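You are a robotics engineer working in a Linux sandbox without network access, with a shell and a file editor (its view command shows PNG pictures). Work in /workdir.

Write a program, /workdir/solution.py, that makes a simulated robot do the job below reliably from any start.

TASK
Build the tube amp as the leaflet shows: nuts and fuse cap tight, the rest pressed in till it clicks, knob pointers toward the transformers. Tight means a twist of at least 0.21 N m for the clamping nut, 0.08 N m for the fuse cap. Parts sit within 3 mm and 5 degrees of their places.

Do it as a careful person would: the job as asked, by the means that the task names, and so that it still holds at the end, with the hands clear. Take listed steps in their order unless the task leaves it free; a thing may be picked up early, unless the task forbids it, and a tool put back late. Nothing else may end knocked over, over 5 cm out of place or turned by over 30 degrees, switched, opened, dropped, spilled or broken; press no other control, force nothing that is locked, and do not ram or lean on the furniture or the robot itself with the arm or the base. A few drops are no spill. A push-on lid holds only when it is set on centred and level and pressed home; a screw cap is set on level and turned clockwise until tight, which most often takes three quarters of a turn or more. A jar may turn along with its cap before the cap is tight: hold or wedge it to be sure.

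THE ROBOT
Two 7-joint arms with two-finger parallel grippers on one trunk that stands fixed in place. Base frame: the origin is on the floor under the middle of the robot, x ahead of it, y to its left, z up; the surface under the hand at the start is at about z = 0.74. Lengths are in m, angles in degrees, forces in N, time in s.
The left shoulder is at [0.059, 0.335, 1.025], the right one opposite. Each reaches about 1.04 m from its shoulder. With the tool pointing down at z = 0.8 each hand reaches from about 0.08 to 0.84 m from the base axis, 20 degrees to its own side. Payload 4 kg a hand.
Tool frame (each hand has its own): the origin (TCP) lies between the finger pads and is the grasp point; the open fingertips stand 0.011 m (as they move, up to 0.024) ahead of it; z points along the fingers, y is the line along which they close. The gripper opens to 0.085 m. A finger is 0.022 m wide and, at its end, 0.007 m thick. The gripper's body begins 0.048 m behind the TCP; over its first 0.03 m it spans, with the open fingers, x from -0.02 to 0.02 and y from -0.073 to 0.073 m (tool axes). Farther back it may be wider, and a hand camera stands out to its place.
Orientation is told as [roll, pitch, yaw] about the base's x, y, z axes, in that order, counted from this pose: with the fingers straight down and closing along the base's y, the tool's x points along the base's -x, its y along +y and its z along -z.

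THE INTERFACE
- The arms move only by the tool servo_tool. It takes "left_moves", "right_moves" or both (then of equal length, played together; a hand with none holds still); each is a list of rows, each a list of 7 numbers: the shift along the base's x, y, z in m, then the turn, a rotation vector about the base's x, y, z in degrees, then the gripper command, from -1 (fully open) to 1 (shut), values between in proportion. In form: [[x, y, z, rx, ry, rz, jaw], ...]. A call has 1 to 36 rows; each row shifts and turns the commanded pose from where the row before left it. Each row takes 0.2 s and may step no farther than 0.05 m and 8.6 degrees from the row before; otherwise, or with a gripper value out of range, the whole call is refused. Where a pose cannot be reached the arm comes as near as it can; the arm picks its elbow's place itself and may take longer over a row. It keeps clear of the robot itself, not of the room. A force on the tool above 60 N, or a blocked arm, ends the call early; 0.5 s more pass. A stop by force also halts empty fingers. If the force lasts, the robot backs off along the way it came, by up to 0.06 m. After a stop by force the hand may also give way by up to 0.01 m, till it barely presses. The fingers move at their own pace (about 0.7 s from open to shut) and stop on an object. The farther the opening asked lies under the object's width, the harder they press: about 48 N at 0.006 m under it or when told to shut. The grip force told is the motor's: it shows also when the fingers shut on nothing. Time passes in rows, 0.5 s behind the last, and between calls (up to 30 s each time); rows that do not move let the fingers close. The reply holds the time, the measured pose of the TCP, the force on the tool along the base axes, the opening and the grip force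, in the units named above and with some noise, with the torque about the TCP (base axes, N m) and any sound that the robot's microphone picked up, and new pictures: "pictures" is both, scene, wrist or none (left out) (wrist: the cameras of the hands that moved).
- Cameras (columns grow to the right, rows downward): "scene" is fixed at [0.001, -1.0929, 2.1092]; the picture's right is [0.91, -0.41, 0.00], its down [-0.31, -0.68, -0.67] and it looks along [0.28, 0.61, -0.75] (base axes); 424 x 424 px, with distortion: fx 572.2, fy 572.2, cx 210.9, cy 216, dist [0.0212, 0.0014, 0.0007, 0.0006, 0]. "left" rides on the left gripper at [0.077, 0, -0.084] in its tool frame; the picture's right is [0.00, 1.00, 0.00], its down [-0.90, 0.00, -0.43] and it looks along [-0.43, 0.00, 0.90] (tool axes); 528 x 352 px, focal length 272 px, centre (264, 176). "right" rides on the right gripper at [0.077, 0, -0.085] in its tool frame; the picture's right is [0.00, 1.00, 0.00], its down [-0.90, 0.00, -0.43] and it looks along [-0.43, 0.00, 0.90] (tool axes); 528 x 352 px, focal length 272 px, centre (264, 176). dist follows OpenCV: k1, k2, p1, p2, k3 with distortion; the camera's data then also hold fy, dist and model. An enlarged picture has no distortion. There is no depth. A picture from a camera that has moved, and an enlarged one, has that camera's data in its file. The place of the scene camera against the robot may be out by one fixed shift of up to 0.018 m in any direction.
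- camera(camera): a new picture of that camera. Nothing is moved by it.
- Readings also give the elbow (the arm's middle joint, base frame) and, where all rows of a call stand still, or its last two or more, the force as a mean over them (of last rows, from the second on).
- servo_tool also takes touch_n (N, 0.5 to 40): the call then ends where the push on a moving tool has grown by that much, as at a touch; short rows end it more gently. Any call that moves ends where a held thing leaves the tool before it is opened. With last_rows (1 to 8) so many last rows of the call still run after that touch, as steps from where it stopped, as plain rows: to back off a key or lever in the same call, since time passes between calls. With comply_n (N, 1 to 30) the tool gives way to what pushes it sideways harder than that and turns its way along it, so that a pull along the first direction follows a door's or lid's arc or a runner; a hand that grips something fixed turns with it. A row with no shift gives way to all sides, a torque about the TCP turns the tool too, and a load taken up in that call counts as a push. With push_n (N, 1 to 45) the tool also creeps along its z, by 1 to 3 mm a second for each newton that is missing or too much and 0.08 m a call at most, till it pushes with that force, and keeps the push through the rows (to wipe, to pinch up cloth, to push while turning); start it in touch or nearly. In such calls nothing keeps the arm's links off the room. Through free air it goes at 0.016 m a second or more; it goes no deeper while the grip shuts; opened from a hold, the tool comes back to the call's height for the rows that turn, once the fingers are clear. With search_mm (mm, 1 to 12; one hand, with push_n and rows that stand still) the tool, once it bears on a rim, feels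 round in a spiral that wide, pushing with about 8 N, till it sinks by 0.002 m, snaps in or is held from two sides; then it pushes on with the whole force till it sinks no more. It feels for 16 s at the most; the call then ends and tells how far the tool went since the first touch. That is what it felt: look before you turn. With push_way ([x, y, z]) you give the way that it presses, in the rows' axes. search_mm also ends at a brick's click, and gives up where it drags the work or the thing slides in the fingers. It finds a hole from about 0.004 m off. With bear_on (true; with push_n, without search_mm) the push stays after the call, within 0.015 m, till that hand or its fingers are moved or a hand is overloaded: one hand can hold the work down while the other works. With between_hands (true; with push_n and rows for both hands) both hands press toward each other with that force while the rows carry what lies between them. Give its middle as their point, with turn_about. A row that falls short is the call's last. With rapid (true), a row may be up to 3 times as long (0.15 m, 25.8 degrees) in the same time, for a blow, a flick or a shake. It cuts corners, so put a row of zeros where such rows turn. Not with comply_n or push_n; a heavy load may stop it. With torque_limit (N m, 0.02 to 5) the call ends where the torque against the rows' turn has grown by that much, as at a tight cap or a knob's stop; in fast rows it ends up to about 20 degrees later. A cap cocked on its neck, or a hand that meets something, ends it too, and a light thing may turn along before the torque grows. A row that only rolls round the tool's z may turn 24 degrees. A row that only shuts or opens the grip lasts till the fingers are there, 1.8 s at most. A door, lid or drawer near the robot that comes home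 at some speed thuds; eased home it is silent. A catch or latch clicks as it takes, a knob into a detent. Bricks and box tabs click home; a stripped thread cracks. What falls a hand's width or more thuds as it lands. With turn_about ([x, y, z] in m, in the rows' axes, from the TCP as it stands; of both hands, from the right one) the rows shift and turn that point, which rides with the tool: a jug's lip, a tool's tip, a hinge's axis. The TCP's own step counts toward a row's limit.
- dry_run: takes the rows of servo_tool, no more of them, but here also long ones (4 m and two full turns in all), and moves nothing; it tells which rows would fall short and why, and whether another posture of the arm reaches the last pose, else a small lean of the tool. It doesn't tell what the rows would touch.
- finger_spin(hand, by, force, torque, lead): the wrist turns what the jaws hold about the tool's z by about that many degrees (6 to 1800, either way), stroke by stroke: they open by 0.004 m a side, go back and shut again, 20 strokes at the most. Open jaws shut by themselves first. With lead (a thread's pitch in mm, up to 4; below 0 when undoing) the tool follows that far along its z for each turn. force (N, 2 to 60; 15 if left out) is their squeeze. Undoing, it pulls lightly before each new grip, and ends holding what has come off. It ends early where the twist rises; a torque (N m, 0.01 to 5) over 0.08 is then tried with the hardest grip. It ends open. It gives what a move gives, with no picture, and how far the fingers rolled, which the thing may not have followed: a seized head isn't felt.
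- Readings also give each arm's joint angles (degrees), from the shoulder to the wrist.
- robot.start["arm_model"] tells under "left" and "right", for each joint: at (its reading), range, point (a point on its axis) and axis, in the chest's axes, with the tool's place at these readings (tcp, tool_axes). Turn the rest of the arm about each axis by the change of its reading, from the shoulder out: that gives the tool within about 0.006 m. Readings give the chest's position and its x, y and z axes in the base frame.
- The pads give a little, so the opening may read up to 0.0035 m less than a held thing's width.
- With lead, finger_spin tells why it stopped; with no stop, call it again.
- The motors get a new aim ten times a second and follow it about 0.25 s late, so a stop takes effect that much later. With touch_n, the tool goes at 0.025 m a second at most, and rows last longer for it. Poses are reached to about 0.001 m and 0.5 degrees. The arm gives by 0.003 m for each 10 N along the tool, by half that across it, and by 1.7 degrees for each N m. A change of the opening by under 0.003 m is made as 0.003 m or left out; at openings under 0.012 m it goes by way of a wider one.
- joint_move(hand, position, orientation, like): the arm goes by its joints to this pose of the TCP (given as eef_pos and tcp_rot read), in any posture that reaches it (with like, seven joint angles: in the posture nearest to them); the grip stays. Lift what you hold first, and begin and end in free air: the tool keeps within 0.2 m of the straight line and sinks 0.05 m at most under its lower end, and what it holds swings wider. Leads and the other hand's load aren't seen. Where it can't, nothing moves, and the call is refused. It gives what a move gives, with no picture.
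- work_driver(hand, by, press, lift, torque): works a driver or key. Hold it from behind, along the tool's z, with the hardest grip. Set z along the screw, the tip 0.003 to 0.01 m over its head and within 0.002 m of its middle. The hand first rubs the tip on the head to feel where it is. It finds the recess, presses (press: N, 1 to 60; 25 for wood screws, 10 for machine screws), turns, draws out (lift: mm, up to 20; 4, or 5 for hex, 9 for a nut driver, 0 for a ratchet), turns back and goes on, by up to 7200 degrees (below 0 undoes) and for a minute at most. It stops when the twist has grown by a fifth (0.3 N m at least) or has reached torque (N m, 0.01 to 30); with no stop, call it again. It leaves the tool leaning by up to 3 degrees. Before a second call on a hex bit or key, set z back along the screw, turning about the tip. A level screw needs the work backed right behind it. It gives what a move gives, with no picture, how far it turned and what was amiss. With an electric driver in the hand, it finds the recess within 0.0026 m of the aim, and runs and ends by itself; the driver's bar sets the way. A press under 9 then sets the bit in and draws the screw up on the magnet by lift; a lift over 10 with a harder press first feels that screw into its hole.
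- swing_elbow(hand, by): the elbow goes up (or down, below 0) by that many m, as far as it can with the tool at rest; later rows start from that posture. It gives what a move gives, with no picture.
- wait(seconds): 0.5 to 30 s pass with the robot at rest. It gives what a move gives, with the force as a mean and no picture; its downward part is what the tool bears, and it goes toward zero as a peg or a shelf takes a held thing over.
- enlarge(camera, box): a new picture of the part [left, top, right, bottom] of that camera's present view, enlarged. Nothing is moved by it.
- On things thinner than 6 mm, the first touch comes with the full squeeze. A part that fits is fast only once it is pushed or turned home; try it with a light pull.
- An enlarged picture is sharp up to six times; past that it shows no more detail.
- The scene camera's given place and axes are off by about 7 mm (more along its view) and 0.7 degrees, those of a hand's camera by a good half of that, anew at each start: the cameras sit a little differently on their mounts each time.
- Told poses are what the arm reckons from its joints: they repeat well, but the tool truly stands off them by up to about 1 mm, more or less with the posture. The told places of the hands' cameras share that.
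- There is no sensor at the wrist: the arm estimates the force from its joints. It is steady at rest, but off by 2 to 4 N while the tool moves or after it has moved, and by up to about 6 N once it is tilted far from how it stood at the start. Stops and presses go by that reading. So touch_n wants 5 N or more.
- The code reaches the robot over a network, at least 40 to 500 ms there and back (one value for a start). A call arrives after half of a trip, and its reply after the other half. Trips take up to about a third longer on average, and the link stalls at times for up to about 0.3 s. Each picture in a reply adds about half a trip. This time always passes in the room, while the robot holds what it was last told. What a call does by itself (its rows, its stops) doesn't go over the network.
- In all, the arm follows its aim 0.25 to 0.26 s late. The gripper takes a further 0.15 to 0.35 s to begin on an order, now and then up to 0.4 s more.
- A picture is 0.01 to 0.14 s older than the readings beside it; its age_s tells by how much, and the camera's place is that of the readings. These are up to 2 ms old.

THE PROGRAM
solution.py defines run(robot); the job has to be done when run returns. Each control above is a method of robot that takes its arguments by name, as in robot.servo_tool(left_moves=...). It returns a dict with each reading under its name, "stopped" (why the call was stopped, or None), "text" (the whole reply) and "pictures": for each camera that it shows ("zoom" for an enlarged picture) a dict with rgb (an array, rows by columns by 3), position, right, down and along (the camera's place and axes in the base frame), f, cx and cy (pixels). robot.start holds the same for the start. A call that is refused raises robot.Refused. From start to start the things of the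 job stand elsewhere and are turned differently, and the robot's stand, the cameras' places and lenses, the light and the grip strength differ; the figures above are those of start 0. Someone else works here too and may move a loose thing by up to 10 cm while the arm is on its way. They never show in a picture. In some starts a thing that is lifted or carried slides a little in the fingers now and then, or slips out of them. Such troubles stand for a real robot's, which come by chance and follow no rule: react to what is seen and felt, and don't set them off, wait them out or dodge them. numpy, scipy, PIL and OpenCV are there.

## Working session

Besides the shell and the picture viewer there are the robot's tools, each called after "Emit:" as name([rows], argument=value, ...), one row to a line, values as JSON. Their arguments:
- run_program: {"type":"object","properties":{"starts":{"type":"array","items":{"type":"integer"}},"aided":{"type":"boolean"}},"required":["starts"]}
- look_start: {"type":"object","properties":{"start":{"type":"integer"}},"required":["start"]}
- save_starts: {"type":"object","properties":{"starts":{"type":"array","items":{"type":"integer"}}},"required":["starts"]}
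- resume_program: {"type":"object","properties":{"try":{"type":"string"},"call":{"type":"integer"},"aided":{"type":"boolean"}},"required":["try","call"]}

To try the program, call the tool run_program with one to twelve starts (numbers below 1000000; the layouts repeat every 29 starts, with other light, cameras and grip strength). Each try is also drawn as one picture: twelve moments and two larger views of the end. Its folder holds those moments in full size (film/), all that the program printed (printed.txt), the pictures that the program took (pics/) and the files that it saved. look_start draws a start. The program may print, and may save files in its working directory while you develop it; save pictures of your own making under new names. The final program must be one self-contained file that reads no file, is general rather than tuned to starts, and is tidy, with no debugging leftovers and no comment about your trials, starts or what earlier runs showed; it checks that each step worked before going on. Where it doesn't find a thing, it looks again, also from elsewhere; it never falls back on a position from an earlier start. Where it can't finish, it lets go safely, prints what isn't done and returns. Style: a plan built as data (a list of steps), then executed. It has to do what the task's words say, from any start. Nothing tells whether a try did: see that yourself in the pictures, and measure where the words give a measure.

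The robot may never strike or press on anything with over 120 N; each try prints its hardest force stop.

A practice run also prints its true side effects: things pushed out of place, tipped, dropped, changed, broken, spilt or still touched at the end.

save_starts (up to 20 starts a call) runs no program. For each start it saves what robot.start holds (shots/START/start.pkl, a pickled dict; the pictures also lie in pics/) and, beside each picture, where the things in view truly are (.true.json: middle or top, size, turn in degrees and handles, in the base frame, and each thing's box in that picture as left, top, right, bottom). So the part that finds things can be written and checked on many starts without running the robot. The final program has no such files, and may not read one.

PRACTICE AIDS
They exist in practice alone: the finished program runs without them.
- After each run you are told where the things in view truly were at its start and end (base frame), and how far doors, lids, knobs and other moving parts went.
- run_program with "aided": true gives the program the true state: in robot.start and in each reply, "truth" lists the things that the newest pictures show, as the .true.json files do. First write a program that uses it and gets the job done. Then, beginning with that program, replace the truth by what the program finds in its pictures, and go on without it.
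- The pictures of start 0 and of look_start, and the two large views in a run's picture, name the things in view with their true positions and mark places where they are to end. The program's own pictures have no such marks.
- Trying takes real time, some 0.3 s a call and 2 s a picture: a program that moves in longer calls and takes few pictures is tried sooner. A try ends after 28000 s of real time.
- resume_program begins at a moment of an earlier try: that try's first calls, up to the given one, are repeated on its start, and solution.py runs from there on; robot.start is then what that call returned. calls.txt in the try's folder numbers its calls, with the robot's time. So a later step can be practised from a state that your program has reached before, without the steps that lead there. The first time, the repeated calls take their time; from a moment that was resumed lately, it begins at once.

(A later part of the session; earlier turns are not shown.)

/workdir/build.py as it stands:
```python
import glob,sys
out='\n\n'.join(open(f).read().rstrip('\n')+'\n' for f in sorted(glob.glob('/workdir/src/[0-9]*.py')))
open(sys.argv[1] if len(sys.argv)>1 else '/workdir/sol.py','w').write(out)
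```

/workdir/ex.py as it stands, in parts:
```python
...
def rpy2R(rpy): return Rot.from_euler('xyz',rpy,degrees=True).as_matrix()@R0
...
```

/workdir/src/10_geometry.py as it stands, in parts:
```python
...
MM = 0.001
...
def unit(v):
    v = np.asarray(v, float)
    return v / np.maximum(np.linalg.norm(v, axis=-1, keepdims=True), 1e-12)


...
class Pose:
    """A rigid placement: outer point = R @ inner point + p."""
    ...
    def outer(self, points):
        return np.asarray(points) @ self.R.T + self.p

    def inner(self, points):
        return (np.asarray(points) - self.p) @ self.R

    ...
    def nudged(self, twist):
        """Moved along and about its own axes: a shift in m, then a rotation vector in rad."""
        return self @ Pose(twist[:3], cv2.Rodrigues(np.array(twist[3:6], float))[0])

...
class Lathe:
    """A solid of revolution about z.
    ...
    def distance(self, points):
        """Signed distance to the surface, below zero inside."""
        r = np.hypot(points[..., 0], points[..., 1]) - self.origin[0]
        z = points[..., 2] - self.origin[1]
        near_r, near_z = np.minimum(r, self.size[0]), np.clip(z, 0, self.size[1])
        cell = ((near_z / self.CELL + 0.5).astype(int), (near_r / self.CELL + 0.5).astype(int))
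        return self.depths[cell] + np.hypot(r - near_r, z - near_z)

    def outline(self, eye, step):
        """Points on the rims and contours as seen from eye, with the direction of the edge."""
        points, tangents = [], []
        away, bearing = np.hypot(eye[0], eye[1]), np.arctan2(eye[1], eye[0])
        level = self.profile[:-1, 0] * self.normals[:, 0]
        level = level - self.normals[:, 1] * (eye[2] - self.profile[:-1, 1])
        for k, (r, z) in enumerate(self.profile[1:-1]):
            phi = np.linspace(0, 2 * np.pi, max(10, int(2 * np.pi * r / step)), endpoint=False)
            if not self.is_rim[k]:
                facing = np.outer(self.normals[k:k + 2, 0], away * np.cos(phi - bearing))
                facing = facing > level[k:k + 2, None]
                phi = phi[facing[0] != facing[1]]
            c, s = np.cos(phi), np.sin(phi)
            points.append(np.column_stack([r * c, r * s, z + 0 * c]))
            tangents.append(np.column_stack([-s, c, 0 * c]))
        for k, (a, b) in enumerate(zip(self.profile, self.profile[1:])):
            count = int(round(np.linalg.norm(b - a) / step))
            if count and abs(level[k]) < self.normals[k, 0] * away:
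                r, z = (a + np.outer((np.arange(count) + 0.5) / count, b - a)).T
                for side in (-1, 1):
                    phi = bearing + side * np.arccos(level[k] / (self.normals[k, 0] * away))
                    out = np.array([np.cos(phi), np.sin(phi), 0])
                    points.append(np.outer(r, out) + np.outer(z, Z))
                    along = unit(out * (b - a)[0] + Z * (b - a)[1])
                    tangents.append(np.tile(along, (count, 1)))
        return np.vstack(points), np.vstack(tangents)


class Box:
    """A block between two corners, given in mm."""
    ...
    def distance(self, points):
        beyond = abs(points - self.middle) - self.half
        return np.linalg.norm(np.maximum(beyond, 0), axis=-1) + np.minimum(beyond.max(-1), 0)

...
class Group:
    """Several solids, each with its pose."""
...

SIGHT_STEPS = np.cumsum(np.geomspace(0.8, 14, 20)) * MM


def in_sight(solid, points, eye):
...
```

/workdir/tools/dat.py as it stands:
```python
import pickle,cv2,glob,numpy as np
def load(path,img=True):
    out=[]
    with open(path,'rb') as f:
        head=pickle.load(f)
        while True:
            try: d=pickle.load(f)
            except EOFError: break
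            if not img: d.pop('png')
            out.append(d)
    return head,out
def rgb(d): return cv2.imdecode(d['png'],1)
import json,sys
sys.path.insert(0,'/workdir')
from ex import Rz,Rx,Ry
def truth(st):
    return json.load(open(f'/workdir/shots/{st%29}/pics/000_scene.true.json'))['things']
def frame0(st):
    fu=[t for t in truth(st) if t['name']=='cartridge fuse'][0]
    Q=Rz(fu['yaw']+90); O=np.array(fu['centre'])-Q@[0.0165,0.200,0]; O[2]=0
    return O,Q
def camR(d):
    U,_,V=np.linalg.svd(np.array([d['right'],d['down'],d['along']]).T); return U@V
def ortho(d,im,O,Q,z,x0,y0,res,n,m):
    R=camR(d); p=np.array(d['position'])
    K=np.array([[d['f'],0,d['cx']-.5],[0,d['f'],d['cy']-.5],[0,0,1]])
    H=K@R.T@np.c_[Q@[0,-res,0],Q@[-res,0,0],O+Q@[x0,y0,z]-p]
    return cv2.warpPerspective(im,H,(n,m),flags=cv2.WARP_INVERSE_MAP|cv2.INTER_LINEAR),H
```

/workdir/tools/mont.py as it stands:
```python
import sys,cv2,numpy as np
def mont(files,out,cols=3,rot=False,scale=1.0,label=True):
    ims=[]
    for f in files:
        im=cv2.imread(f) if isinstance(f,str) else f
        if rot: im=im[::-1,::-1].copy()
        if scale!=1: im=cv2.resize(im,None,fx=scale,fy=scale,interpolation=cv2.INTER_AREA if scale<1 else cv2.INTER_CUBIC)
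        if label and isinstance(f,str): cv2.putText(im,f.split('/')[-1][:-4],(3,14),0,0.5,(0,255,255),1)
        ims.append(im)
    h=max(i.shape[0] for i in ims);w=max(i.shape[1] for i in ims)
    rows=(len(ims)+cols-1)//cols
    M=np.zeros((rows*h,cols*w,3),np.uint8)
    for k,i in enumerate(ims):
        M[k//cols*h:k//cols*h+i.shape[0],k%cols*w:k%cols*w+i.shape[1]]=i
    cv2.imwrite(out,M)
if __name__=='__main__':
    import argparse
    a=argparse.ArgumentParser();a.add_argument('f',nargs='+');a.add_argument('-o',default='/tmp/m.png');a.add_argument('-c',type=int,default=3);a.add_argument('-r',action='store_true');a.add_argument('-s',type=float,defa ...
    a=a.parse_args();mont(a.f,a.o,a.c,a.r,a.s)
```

View /tmp/m.png

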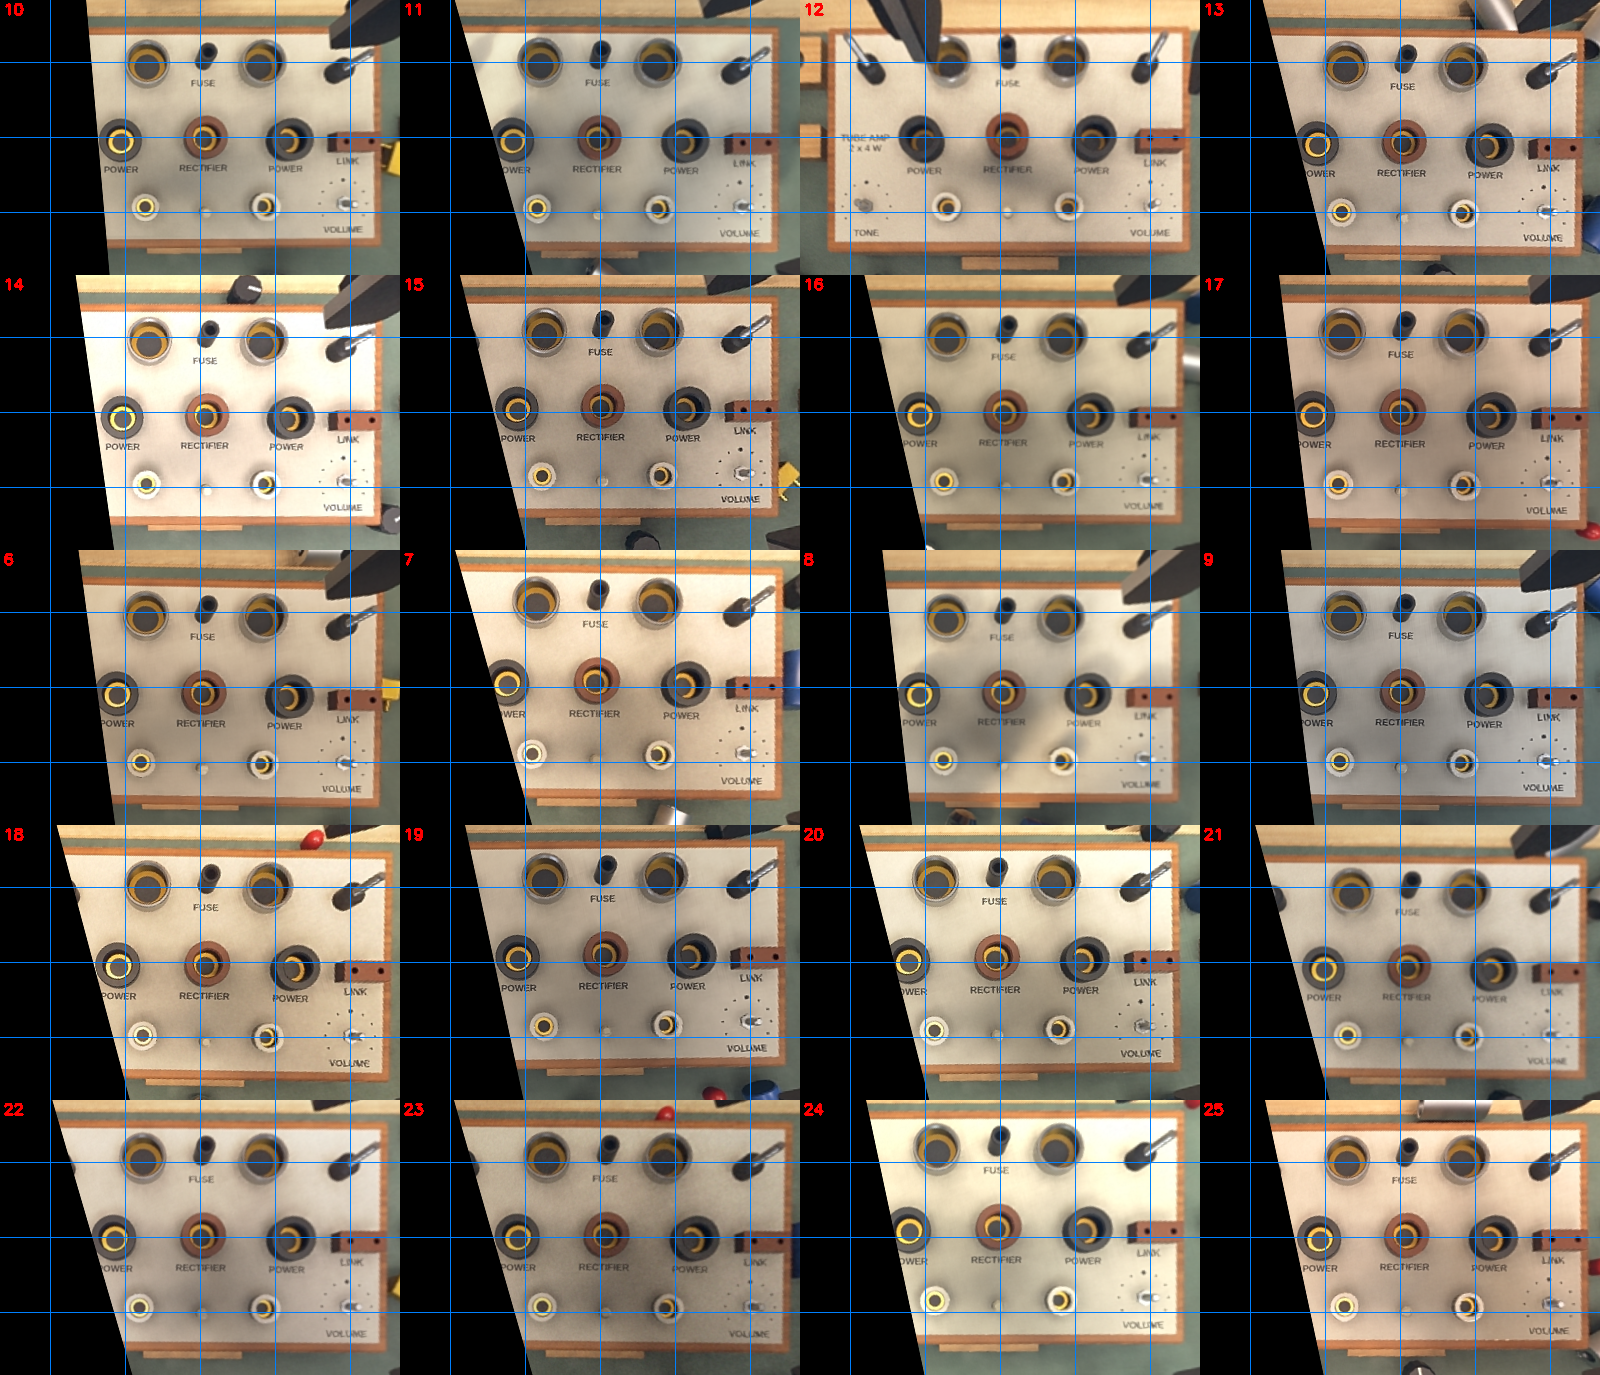

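```bash
cd /workdir && python3 - <<'E'
s=open('src/10_geometry.py').read()
s=s[:s.index("\n\nSIGHT_STEPS")]
s=s.replace('''    def outline(self, eye, step):
        """Points on the rims''','''    def hides(self, points, eye):
        """Which of the points the solid hides from eye."""
        rays = unit(eye - points)
        nearest = ((self.middle - points) * rays).sum(1)
        first = np.maximum(nearest - self.reach, 0.7 * MM)
        last = np.maximum(nearest + self.reach, first)
        steps = first[:, None] + (last - first)[:, None] * np.linspace(0, 1, 24) ** 1.5
        return self.distance(points[:, None] + rays[:, None] * steps[..., None]).min(1) < -0.15 * MM

    def outline(self, eye, step):
        """Points on the rims''')
s=s.replace('''    def outline(self, eye, step):
        points, tangents = [], []
        for k, a, b in''','''    def hides(self, points, eye):
        rays = eye - points + 1e-9
        walls = [(self.middle + side * (self.half - 0.1 * MM) - points) / rays for side in (-1, 1)]
        enters, leaves = np.minimum(*walls).max(1), np.maximum(*walls).min(1)
        return (enters < leaves) & (leaves > 0) & (enters < 1)

    def outline(self, eye, step):
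        points, tangents = [], []
        for k, a, b in''')
s=s.replace('''    def outline(self, eye, step):
        points, tangents = [], []
        for shape, pose in self.members:''','''    def hides(self, points, eye):
        hidden = np.zeros(len(points), bool)
        aside = ((self.middles - eye) ** 2).sum(1) - (unit(points - eye) @ (self.middles - eye).T) ** 2
        near = aside < self.reaches ** 2
        for k in np.flatnonzero(near.any(0)):
            shape, pose = self.members[k]
            which = np.flatnonzero(near[:, k] & ~hidden)
            hidden[which] = shape.hides(pose.inner(points[which]), pose.inner(eye))
        return hidden

    def outline(self, eye, step):
        points, tangents = [], []
        for shape, pose in self.members:''')
open('src/10_geometry.py','w').write(s)
E
cat > src/20_hand.py <<'E'
# ---------------------------------------------------------------- the hand

FULL_OPENING = 0.085
PAD_LENGTH = 0.0375


def fingertip(opening):
    """How far the fingertips stand ahead of the TCP: they swing forward as they close."""
    return np.sqrt(0.0571 ** 2 - (0.0376 - (FULL_OPENING - opening) / 2) ** 2) - 0.032


def finger_poses(opening):
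    """The two fingers in the tool frame: origin at the tip of the pad's face, y outward."""
    return [Pose([0, side * opening / 2, fingertip(opening)], np.diag([side, side, 1]))
            for side in (1, -1)]


FINGER_BLOCKS = [Box((-11.3, 0, -39), (11.3, 8.5, 0.3)), Box((-12, 6, -40), (12, 14, -12)),
                 Box((-20, 0, -100), (20, 32, -38))]


def hand_shadow(opening):
    """The parts of the hand that come into its own camera's view."""
    return Group((block, pose) for pose in finger_poses(opening) for block in FINGER_BLOCKS)
E
cat > src/30_edges.py <<'E'
# ---------------------------------------------------------------- fitting outlines to pictures

class Picture:
    """A picture from a hand camera, with the state of that hand."""

    def __init__(self, data, side, tool, opening, mount):
        self.rgb, self.side, self.tool, self.opening = data["rgb"], side, tool, opening
        self.f, self.centre = data["f"], np.array([data["cx"], data["cy"]]) - 0.5
        u, _, v = np.linalg.svd(np.column_stack([data["right"], data["down"], data["along"]]))
        self.told = Pose(data["position"], u @ v)
        self.eye = self.told @ mount
        self.cover = Group([(hand_shadow(opening), tool)])

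    def pixels(self, points):
        local = self.eye.inner(points)
        return local[..., :2] / np.maximum(local[..., 2:], 1e-4) * self.f + self.centre

    def shows(self, points, border=3):
        at = self.pixels(points)
        inside = ((at > border) & (at < np.array(self.rgb.shape[1::-1]) - 1 - border)).all(1)
        return inside & ~self.cover.hides(points, self.eye.p)

    def colours(self, points, blur):
        """The colours where a grid of points appears, blurred by so many pixels."""
        image = self.rgb.astype(np.float32)
        if blur > 0.5:
            image = cv2.GaussianBlur(image, (0, 0), blur)
        at = self.pixels(points).astype(np.float32).reshape(len(points), -1, 2)
        colours = cv2.remap(image, at, None, cv2.INTER_LINEAR, borderMode=cv2.BORDER_REPLICATE)
        return colours.reshape(points.shape)


class Trace:
    """The edges that a picture shows on both sides of an expected outline."""
    SAMPLES = 21

    def __init__(self, picture, points, tangents, reach):
        across = np.cross(unit(points - picture.eye.p), tangents)
        usable = (np.linalg.norm(across, axis=1) > 0.3) & picture.shows(points)
        self.points, self.across = points[usable], unit(across[usable])
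        self.offsets = self.strengths = np.zeros((0, self.SAMPLES - 4))
        self.pixel = 0.0
        if not usable.any():
            return
        self.pixel = np.median(picture.eye.inner(self.points)[:, 2]) / picture.f
        step = max(reach / (self.SAMPLES // 2 - 2), 0.5 * self.pixel)
        offsets = (np.arange(self.SAMPLES) - self.SAMPLES // 2) * step
        along = np.array([-1, 0, 1]) * max(0.6 * MM, self.pixel)
        grid = (self.points[:, None, None] + self.across[:, None, None] * offsets[:, None, None]
                + tangents[usable][:, None, None] * along[:, None])
        colours = picture.colours(grid, max(0.6 * step, 0.12 * MM) / self.pixel).mean(2)
        rise = np.linalg.norm(colours[:, 2:] - colours[:, :-2], axis=2)
        before, here, after = rise[:, :-2], rise[:, 1:-1], rise[:, 2:]
        peak = (here > before) & (here >= after)
        fraction = (after - before) / np.maximum(2 * (2 * here - before - after), 1e-6)
        self.offsets = offsets[2:-2] + step * fraction * peak
        contrast = here / (colours[:, 2:-2].mean(2) + 40) * max(1, 0.8 * self.pixel / step)
        self.strengths = peak * contrast ** 2 / (contrast ** 2 + 0.1 * contrast + 0.008)

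    def rows(self, frame):
        """How far each point moves across the outline as the frame is nudged."""
        moment = np.cross(self.points - frame.p, self.across)
        return np.hstack([self.across @ frame.R, moment @ frame.R])

    def support(self, within=0.4 * MM):
        """For each point, how clear an edge lies on it."""
        width = max(within, 0.7 * self.pixel)
        return (self.strengths * np.exp(-0.5 * (self.offsets / width) ** 2)).max(1)


def trace_solid(picture, solid, pose, reach, around=None):
    """Traces the visible outline of a solid; around holds whatever else may hide it."""
    eye = pose.inner(picture.eye.p)
    points, tangents = solid.outline(eye, np.clip(solid.reach / 14, 1.0 * MM, 3 * MM))
    seen = ~solid.hides(points, eye)
    points, tangents = pose.outer(points[seen]), tangents[seen] @ pose.R.T
    if around is not None:
        seen = ~around.hides(points, picture.eye.p)
        points, tangents = points[seen], tangents[seen]
    return Trace(picture, points, tangents, reach)


def best_guess(rows, offsets, strengths, spreads, reach):
    """A random search for the change that lays the outline on the most edges."""
    grid = np.linspace(-1.25, 1.25, 41) * reach
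    width = reach / 8
    table = (strengths[..., None] * np.exp(-0.5 * ((offsets[..., None] - grid) / width) ** 2)).max(1)
    random = np.random.default_rng(0)
    effect = np.abs(rows).max(0) + 1e-9
    mean, shape = np.zeros(len(spreads)), np.diag(np.minimum(spreads, 0.5 * reach / effect))
    for _ in range(5):
        guesses = mean + random.standard_normal((240, len(shape))) @ shape
        cells = np.clip(np.rint((guesses @ rows.T - grid[0]) / (grid[1] - grid[0])), 0, 40)
        scores = table[np.arange(len(rows)), cells.astype(int)].sum(1)
        scores -= 0.004 * len(rows) * ((guesses / spreads) ** 2).sum(1)
        best = guesses[np.argsort(-scores)[:16]]
        mean = best[:6].mean(0)
        shape = (best - mean) / 3.5
    return mean


def settle(rows, offsets, strengths, spreads, drift, widths, change):
    """Least squares that draws each point to the edges near it.

    drift is how far the unknowns already stand from their expected values, spreads how far they may.
    Returns their change and its covariance.
    """
    for width in widths:
        misses = offsets - (rows @ change)[:, None]
        pulls = strengths * np.exp(-0.5 * (misses / width) ** 2)
        total = pulls.sum(1) + 1e-9
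        targets = (pulls * offsets).sum(1) / total
        weights = total / (total + 0.25) / (2 * width) ** 2
        normal = (rows.T * weights) @ rows + np.diag(spreads ** -2.0)
        change = np.linalg.solve(normal, rows.T @ (weights * targets) - drift / spreads ** 2)
    return change, np.linalg.inv(normal)


@dataclass
class Fit:
    pose: Pose
    support: float
    points: int
    doubt: np.ndarray


def fit_solid(solid, pose, pictures, spreads, reach=4 * MM, around=None, wobble=0.25 * MM):
    """Refines a solid's pose in several pictures.

    spreads tells how far it may be off along (mm) and about (degrees) its own axes;
    wobble is the error in each picture's own place.
    """
    spreads = np.array(spreads, float) * np.repeat([MM, np.radians(1)], 3)
    spreads = np.concatenate([spreads, np.full(2 * len(pictures), wobble)])
    drift = np.zeros(len(spreads))
    for stage, span in enumerate(np.maximum([reach, reach / 2, reach / 4, 0], 1.2 * MM)):
        traces = [trace_solid(picture, solid, pose, span, around) for picture in pictures]
        own = np.repeat(np.eye(len(pictures)), [len(t.points) for t in traces], axis=0)
        if len(own) < 12:
            return Fit(pose, 0.0, len(own), spreads[:6])
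        sideways = np.vstack([t.across @ p.eye.R[:, :2] for t, p in zip(traces, pictures)])
        sideways = (own[:, :, None] * sideways[:, None]).reshape(len(own), -1)
        rows = np.hstack([np.vstack([t.rows(pose) for t in traces]), sideways])
        offsets = np.vstack([t.offsets for t in traces]) - (sideways @ drift[6:])[:, None]
        strengths = np.vstack([t.strengths for t in traces])
        change = np.zeros(len(spreads))
        if stage == 0:
            change[:6] = best_guess(rows[:, :6], offsets, strengths, spreads[:6], span)
        finest = max(0.25 * MM, 0.5 * min(t.pixel for t in traces if t.pixel))
        widths = np.geomspace(max(span / 4, 1.5 * finest), max(span / 10, finest), 6)
        change, covariance = settle(rows, offsets, strengths, spreads, drift, widths, change)
        pose, drift = pose.nudged(change), drift + change
    misses = (offsets - (rows @ change)[:, None]) / (1.5 * finest)
    support = (strengths * np.exp(-0.5 * misses ** 2)).max(1).mean()
    return Fit(pose, float(support), len(rows), np.sqrt(np.diag(covariance)[:6]))
E
cat > tools/vis.py <<'E'
import sys,pickle,glob,json,time,cv2,numpy as np
sys.path.insert(0,'/workdir');sys.path.insert(0,'/workdir/tools')
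from sol import *
import dat,ex
from mont import mont
_u,_,_v=np.linalg.svd(ex.CAMR); CAM=Pose([0.076,0.0003,-0.0845],_u@_v)
def pics_of(path,mounts=None,tags=None):
    h,D=dat.load(path); out=[]; last={}
    for i,d in enumerate(D):
        if 'tp' in d: last[d['hand']]=d
        if tags and d['tag'] not in tags: continue
        l=last[d['hand']]; d['rgb']=dat.rgb(d); del d['png']
        p=Picture(d,d['hand'],Pose(l['tp'],ex.rpy2R(l['trot'])),l['width'],mounts[d['hand']] if mounts else Pose())
        p.tag=d['tag']; p.i=i; p.joints=l['joints']; out.append(p)
    return out
def draw(pic,items,k=2,around=None,crop=None,size=None,gain=1):
    im=pic.rgb[...,::-1]
    if gain!=1: im=np.clip(im*gain,0,255).astype(np.uint8)
    o=np.zeros(2)
    if crop is not None:
        c=pic.pixels(crop[0]); r=crop[1]*pic.f/pic.eye.inner(crop[0])[2]; k=size/(2*r); o=c-r+.5
        im=cv2.warpAffine(im,np.array([[k,0,-(o[0]-.5)*k-.5],[0,k,-(o[1]-.5)*k-.5]]),(size,size),flags=cv2.INTER_CUBIC)
    else: im=cv2.resize(im,None,fx=k,fy=k,interpolation=cv2.INTER_CUBIC)
    for it in items:
        solid,pose=it[:2]; col=it[2] if len(it)>2 else (0,255,0)
        t=trace_solid(pic,solid,pose,.001,around)
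        for q,s in zip((pic.pixels(t.points)+.5-o)*k-.5,t.support()):
            cv2.circle(im,(int(q[0]*16),int(q[1]*16)),13,col if s>.25 else (255,0,255),-1,cv2.LINE_AA,4)
    return im
def stno(path): return int(path.split('start')[-1].split('/')[0])
E
cat > tools/chassis0.py <<'E'
from vis import *
PR=dict(
power=[(0,.2),(6.5,.2),(9,.2),(9,9),(16.5,9)],
)
def sock(ro,h,ri,rd,fl=0.5): return [(0,0),(ro,0),(ro,h),(ri,h),(ri,fl),(rd,fl),(0,fl)]
G=dict(
 power=[sock(16.5,11,10,6.5),[(0,68),(0,-68)]],
 rect=[sock(16.5,11,10,6.5),[(3,0)]],
 cap=[sock(17.5,11,14.6,10),[(60,47),(60,-47)]],
 small=[sock(11,8,6,4),[(-54,48),(-54,-48)]],
 holder=[sock(6.5,20,3.4,2,5),[(62,0)]],
 stud=[[(0,0),(8,0),(8,11),(3,18),(3,42),(0,42)],[(55,108),(55,-108)]],
 shaft=[[(0,0),(3,0),(3,15),(0,15)],[(-52,114),(-52,-114)]],
 post=[[(0,0),(3.5,0),(3.5,8),(0,8)],[(-57,0)]],
)
B=dict(plate=[(-82,-140,-5),(82,140,0)],body=[(-88,-146,-43),(88,146,-1)],link=[(-10,-137,0),(6,-101,12)])
def build(G,B):
    m=[];names=[]
    for k,(pr,ps) in G.items():
        L=Lathe(*pr)
        for j,p in enumerate(ps): m.append((L,Pose([p[0]*MM,p[1]*MM,0])));names.append((k,j))
    for k,(a,b) in B.items(): m.append((Box(a,b),Pose()));names.append((k,0))
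    g=Group(m);g.names=names;return g
if __name__=='__main__':
    C=build(G,B)
    P=pics_of('runs/009_start15/data.pkl',tags=('cal',))
    O,Q=dat.frame0(15); ims=[]
    for p in P[:3]+P[-3:]:
        t=time.time();f=fit_solid(C,Pose(O+Z*.795,Q),[p],[5,5,5,.5,.5,1],reach=.010)
        print(time.time()-t,f.pose.p,f.support,f.points)
        ims.append(draw(p,[(C,f.pose)],1.5))
    mont(ims,'/tmp/m.png',2)
E
python3 build.py; python3 tools/chassis0.py
```

```text
0.0695645809173584 [ 0.51671755 -0.02071477  0.79843528] 0.5371445493636292 1085
0.06434082984924316 [ 0.52710247 -0.02649711  0.7981991 ] 0.5781937145271833 1012
0.07303500175476074 [ 0.51765799 -0.02035893  0.79483207] 0.5717325162742387 1143
0.07062911987304688 [ 0.52732029 -0.01336967  0.78991756] 0.6026413525848225 1151
0.07233738899230957 [ 0.53111836 -0.01329265  0.79191798] 0.6161605591649826 1156
0.06282925605773926 [ 0.52830147 -0.01555744  0.78849161] 0.635774101766586 990
```

View /tmp/m.png

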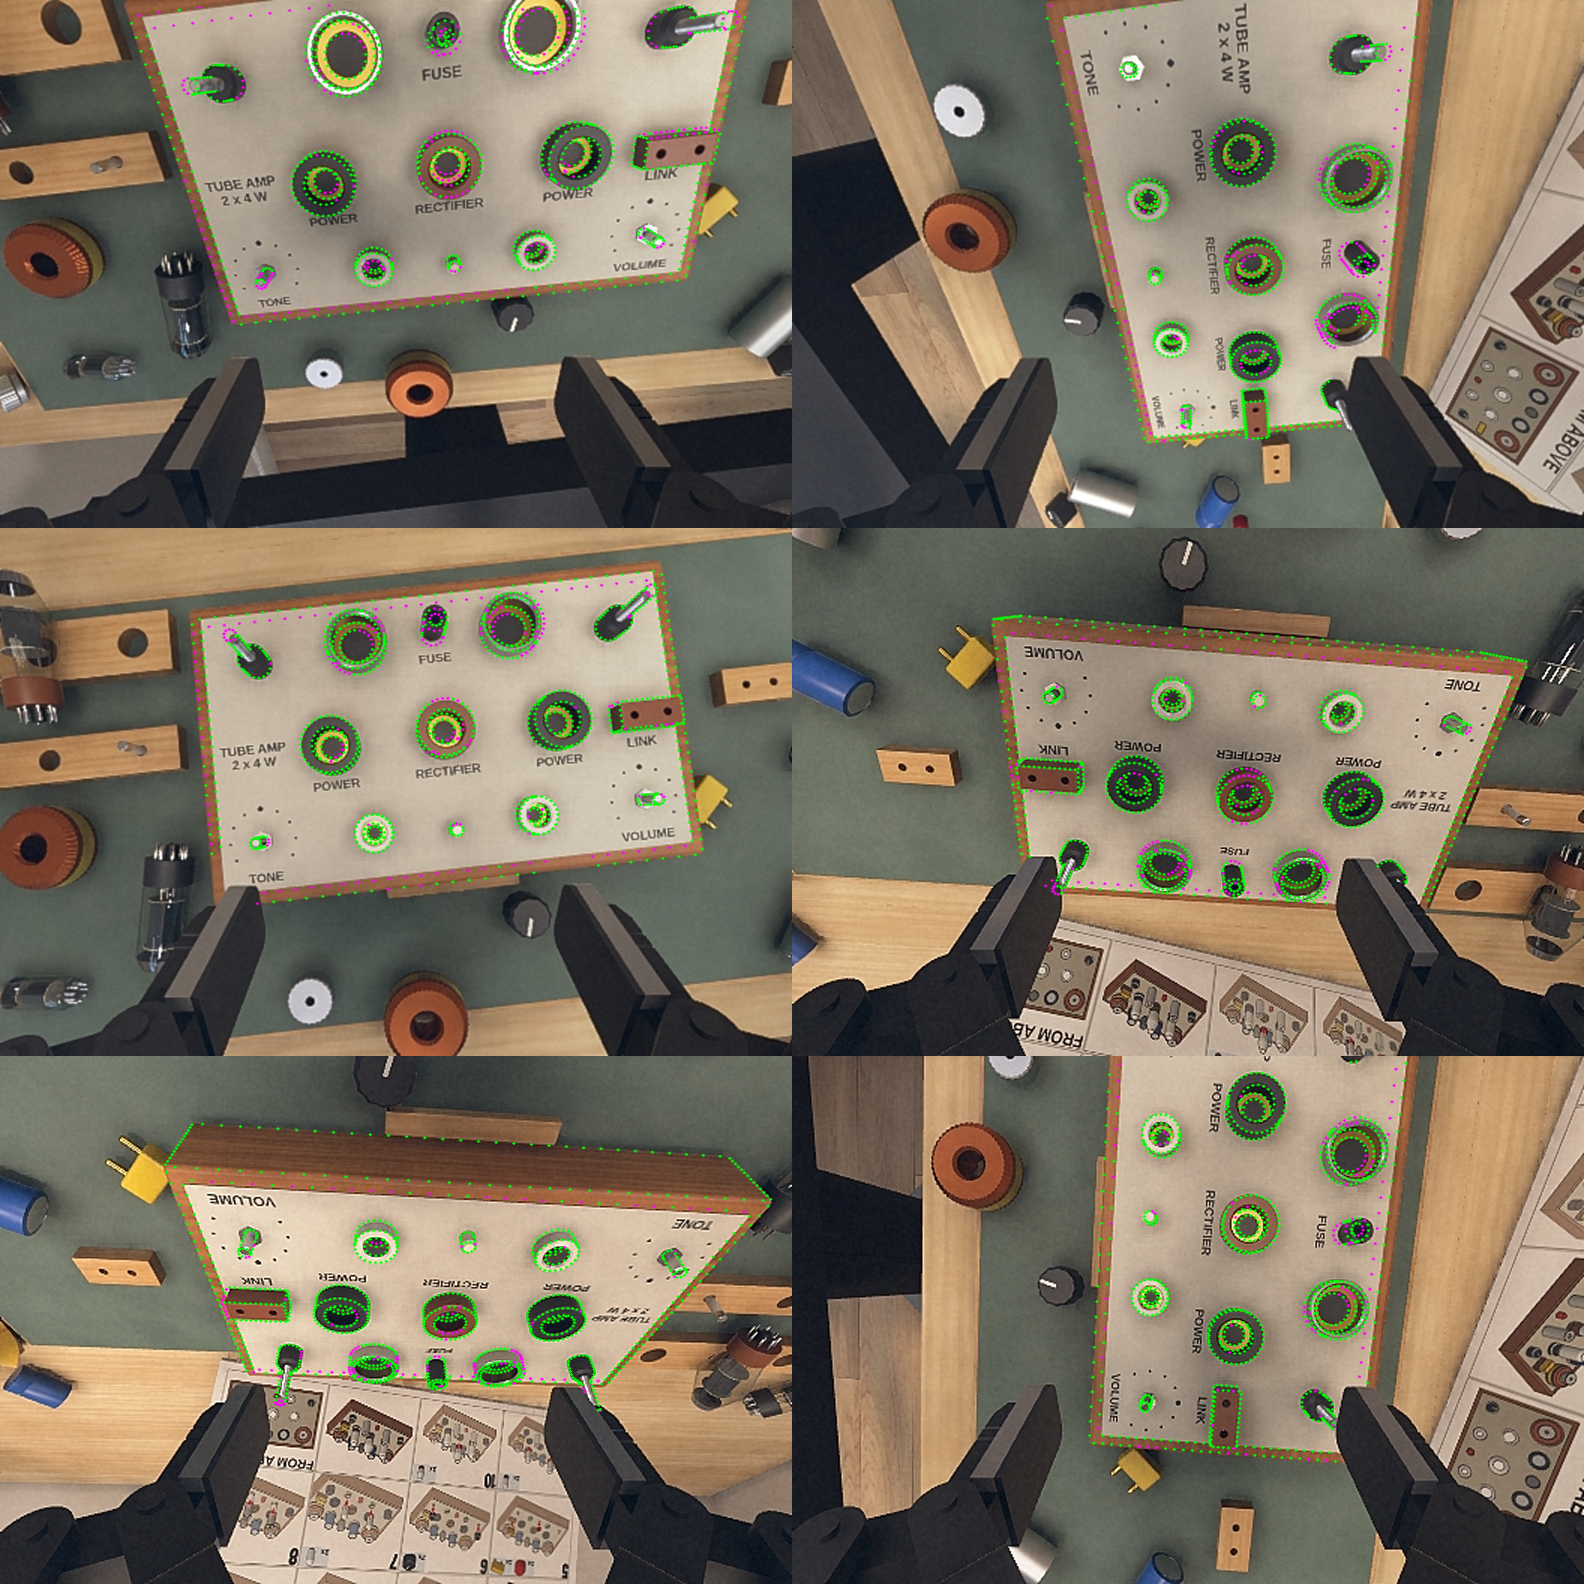

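```bash
cd /workdir && cat > tools/geo.py <<'E'
"""generic geometry refinement. G: name -> [profile,[(x,y)..]]; B: name -> [low,high]. equal values stay tied."""
from vis import *
import scipy.sparse as sp
def build(G,B):
    m=[];names=[]
    for k,(pr,ps) in G.items():
        L=Lathe(*pr)
        for j,p in enumerate(ps): m.append((L,Pose([p[0]*MM,p[1]*MM,0])));names.append((k,j))
    for k,(a,b) in B.items(): m.append((Box(a,b),Pose()));names.append((k,0))
    g=Group(m);g.names=names;return g
def refine(G,B,obs,reach,widths,fixed=lambda k:False,spread=2,step=1.5,sym=True):
    C=build(G,B); ids={}; I=[];J=[];V=[];OF=[];ST=[];n=0
    def add(idx,key,val):
        if fixed(key): return
        I.append(idx);J.append(np.full(len(idx),ids.setdefault(key,len(ids))));V.append(val)
    for ob in obs:
        pic,pose=ob[:2]
        eye=pose.inner(pic.eye.p)
        for (k,j),(sh,mp) in zip(C.names,C.members):
            if not pic.shows(pose.outer(mp.outer(sh.middle))[None],-60)[0] and k in G: continue
            P,T=sh.outline(mp.inner(eye),step*MM); P=mp.outer(P); ok=~C.hides(P,eye)
            if not ok.any(): continue
            P=pose.outer(P[ok]);T=T[ok]@pose.R.T
            if len(ob)>2 and ob[2] is not None:
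                ok=~ob[2].hides(P,pic.eye.p);P=P[ok];T=T[ok]
                if not ok.any(): continue
            t=Trace(pic,P,T,reach)
            if not len(t.points): continue
            L=mp.inner(pose.inner(t.points))/MM; A=t.across@pose.R; idx=n+np.arange(len(L)); n+=len(L)
            OF.append(t.offsets);ST.append(t.strengths)
            if k in G:
                pr=np.array(G[k][0],float); r=np.hypot(L[:,0],L[:,1]); ar=(A[:,:2]*L[:,:2]).sum(1)/r; q=np.c_[r,L[:,2]]
                a,d=pr[:-1],np.diff(pr,axis=0); f=np.clip(((q[:,None]-a)*d).sum(2)/(d*d).sum(1),0,1)
                s=np.linalg.norm(a+f[...,None]*d-q[:,None],axis=2).argmin(1); f=f[np.arange(len(s)),s]
                for v in range(len(pr)):
                    w=(s==v)*(1-f)+(s==v-1)*f; m=w>1e-6
                    if pr[v,0]>0: add(idx[m],(k,'r',pr[v,0]),(w*ar)[m])
                    add(idx[m],(k,'z',pr[v,1]),(w*A[:,2])[m])
                x,y=G[k][1][j]
                if sym:
                    add(idx,(k,'x',x),A[:,0])
                    if y: add(idx,(k,'y',abs(y)),A[:,1]*np.sign(y))
                else: add(idx,(k,'x',j),A[:,0]);add(idx,(k,'y',j),A[:,1])
            else:
                for e in (0,1):
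                    for c in range(3):
                        m=abs(L[:,c]-B[k][e][c])<1e-4; add(idx[m],(k,'b%d'%c,e),A[m,c])
    M=sp.csr_matrix((np.concatenate(V),(np.concatenate(I),np.concatenate(J))),shape=(n,len(ids)))
    OF=np.vstack(OF)/MM;ST=np.vstack(ST);x=np.zeros(len(ids))
    for w in np.repeat(np.geomspace(*widths,4),3):
        pl=ST*np.exp(-.5*((OF-(M@x)[:,None])/w)**2);tot=pl.sum(1)+1e-9;tg=(pl*OF).sum(1)/tot;wt=tot/(tot+.25)
        N=(M.T@sp.diags(wt)@M).toarray()+np.eye(len(x))*spread; x=np.linalg.solve(N,M.T@(wt*tg))
    g=lambda key:x[ids[key]] if key in ids else 0
    R=lambda v:round(float(v),2)
    G2={k:[[(R(r+g((k,'r',r))),R(z+g((k,'z',z)))) for r,z in pr],
           [(R(p[0]+g((k,'x',p[0]))),R(p[1]+np.sign(p[1])*g((k,'y',abs(p[1]))))) if sym else (R(p[0]+g((k,'x',j))),R(p[1]+g((k,'y',j)))) for j,p in enumerate(ps)]] for k,(pr,ps) in G.items()}
    B2={k:[tuple(R(b[e][c]+g((k,'b%d'%c,e))) for c in range(3)) for e in (0,1)] for k,b in B.items()}
    return G2,B2
def show(G,B):
    for k,v in G.items(): print(k,v)
    for k,v in B.items(): print(k,v)
E
cat > tools/chassis1.py <<'E'
from geo import *
from chassis0 import G,B
B['plate']=[(-83,-139,-5),(87,139,0)];B['body']=[(-89,-145,-43),(93,145,-1)]
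G['rect'][1]=[(2,0)];G['cap'][1]=[(61,47),(61,-47)]
obs=[];C=build(G,B)
for st in (15,13,17,9):
    P=pics_of(f'runs/009_start{st}/data.pkl',tags=('cal','calz')); O,Q=dat.frame0(st)
    for a,b in zip(P[::2],P[1::2]):
        f=fit_solid(C,Pose(O+Z*.795,Q),[a],[5,5,5,.5,.5,1],reach=.010); obs+=[[a,f.pose],[b,f.pose]]
for it,(reach,w) in enumerate([(4,(1.5,.8)),(3,(1,.5)),(2,(.7,.4)),(1.5,(.5,.3)),(1.2,(.35,.25)),(1.2,(.3,.25))]):
    G,B=refine(G,B,obs,reach*MM,w,fixed=lambda k:(k[1]=='z' and k[2]==0) or k in[('plate','b2',0),('plate','b2',1),('link','b2',0)],step=2.5)
    C=build(G,B);S=[]
    for a,b in zip(obs[::2],obs[1::2]):
        f=fit_solid(C,a[1],[a[0],b[0]],[3,3,3,.5,.5,1],reach=.002,wobble=1e-5);a[1]=b[1]=f.pose;S.append(f.support)
    print(np.mean(S),np.min(S))
show(G,B);pickle.dump((G,B),open('/tmp/ch1.pkl','wb'))
mont([draw(obs[i][0],[(C,obs[i][1])],1.5) for i in (5,13,25,27)],'/tmp/m.png',2)
E
time python3 tools/chassis1.py
```

```text
0.5801149126890075 0.5041752614703947
0.6545189784292479 0.5594381071424508
0.6740209836373492 0.5543400398469249
0.678302712168257 0.5512827416530907
0.6801190944439927 0.5519022305993053
0.6806785005973485 0.5535272591095349
power [[(0.0, 0.0), (16.68, 0.0), (16.68, 10.59), (11.39, 10.59), (11.39, -0.52), (7.28, -0.52), (0.0, -0.52)], [(-0.37, 67.58), (-0.37, -67.58)]]
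rect [[(0.0, 0.0), (16.79, 0.0), (16.79, 10.15), (10.1, 10.15), (10.1, -0.28), (7.24, -0.28), (0.0, -0.28)], [(1.69, 0.0)]]
cap [[(0.0, 0.0), (17.6, 0.0), (17.6, 10.07), (15.72, 10.07), (15.72, -0.62), (10.52, -0.62), (0.0, -0.62)], [(60.96, 46.02), (60.96, -46.02)]]
small [[(0.0, 0.0), (11.1, 0.0), (11.1, 7.18), (6.82, 7.18), (6.82, 0.26), (4.79, 0.26), (0.0, 0.26)], [(-53.67, 48.1), (-53.67, -48.1)]]
holder [[(0.0, 0.0), (6.99, 0.0), (6.99, 17.18), (3.49, 17.18), (3.49, -0.51), (3.53, -0.51), (0.0, -0.51)], [(65.14, 0.0)]]
stud [[(0.0, 0.0), (8.38, 0.0), (8.38, 11.93), (3.01, 16.95), (3.01, 37.51), (0.0, 37.51)], [(54.82, 107.42), (54.82, -107.42)]]
shaft [[(0.0, 0.0), (2.98, 0.0), (2.98, 11.99), (0.0, 11.99)], [(-51.58, 114.65), (-51.58, -114.65)]]
post [[(0.0, 0.0), (4.24, 0.0), (4.24, 7.48), (0.0, 7.48)], [(-57.71, 0.0)]]
plate [(-80.19, -140.0, -5.0), (87.35, 139.99, 0.0)]
body [(-87.93, -147.5, -45.33), (94.95, 147.56, -2.1)]
link [(-9.94, -135.96, 0.0), (5.11, -101.69, 11.72)]
real	1m1.423s
user	1m41.670s
sys	0m0.610s
```

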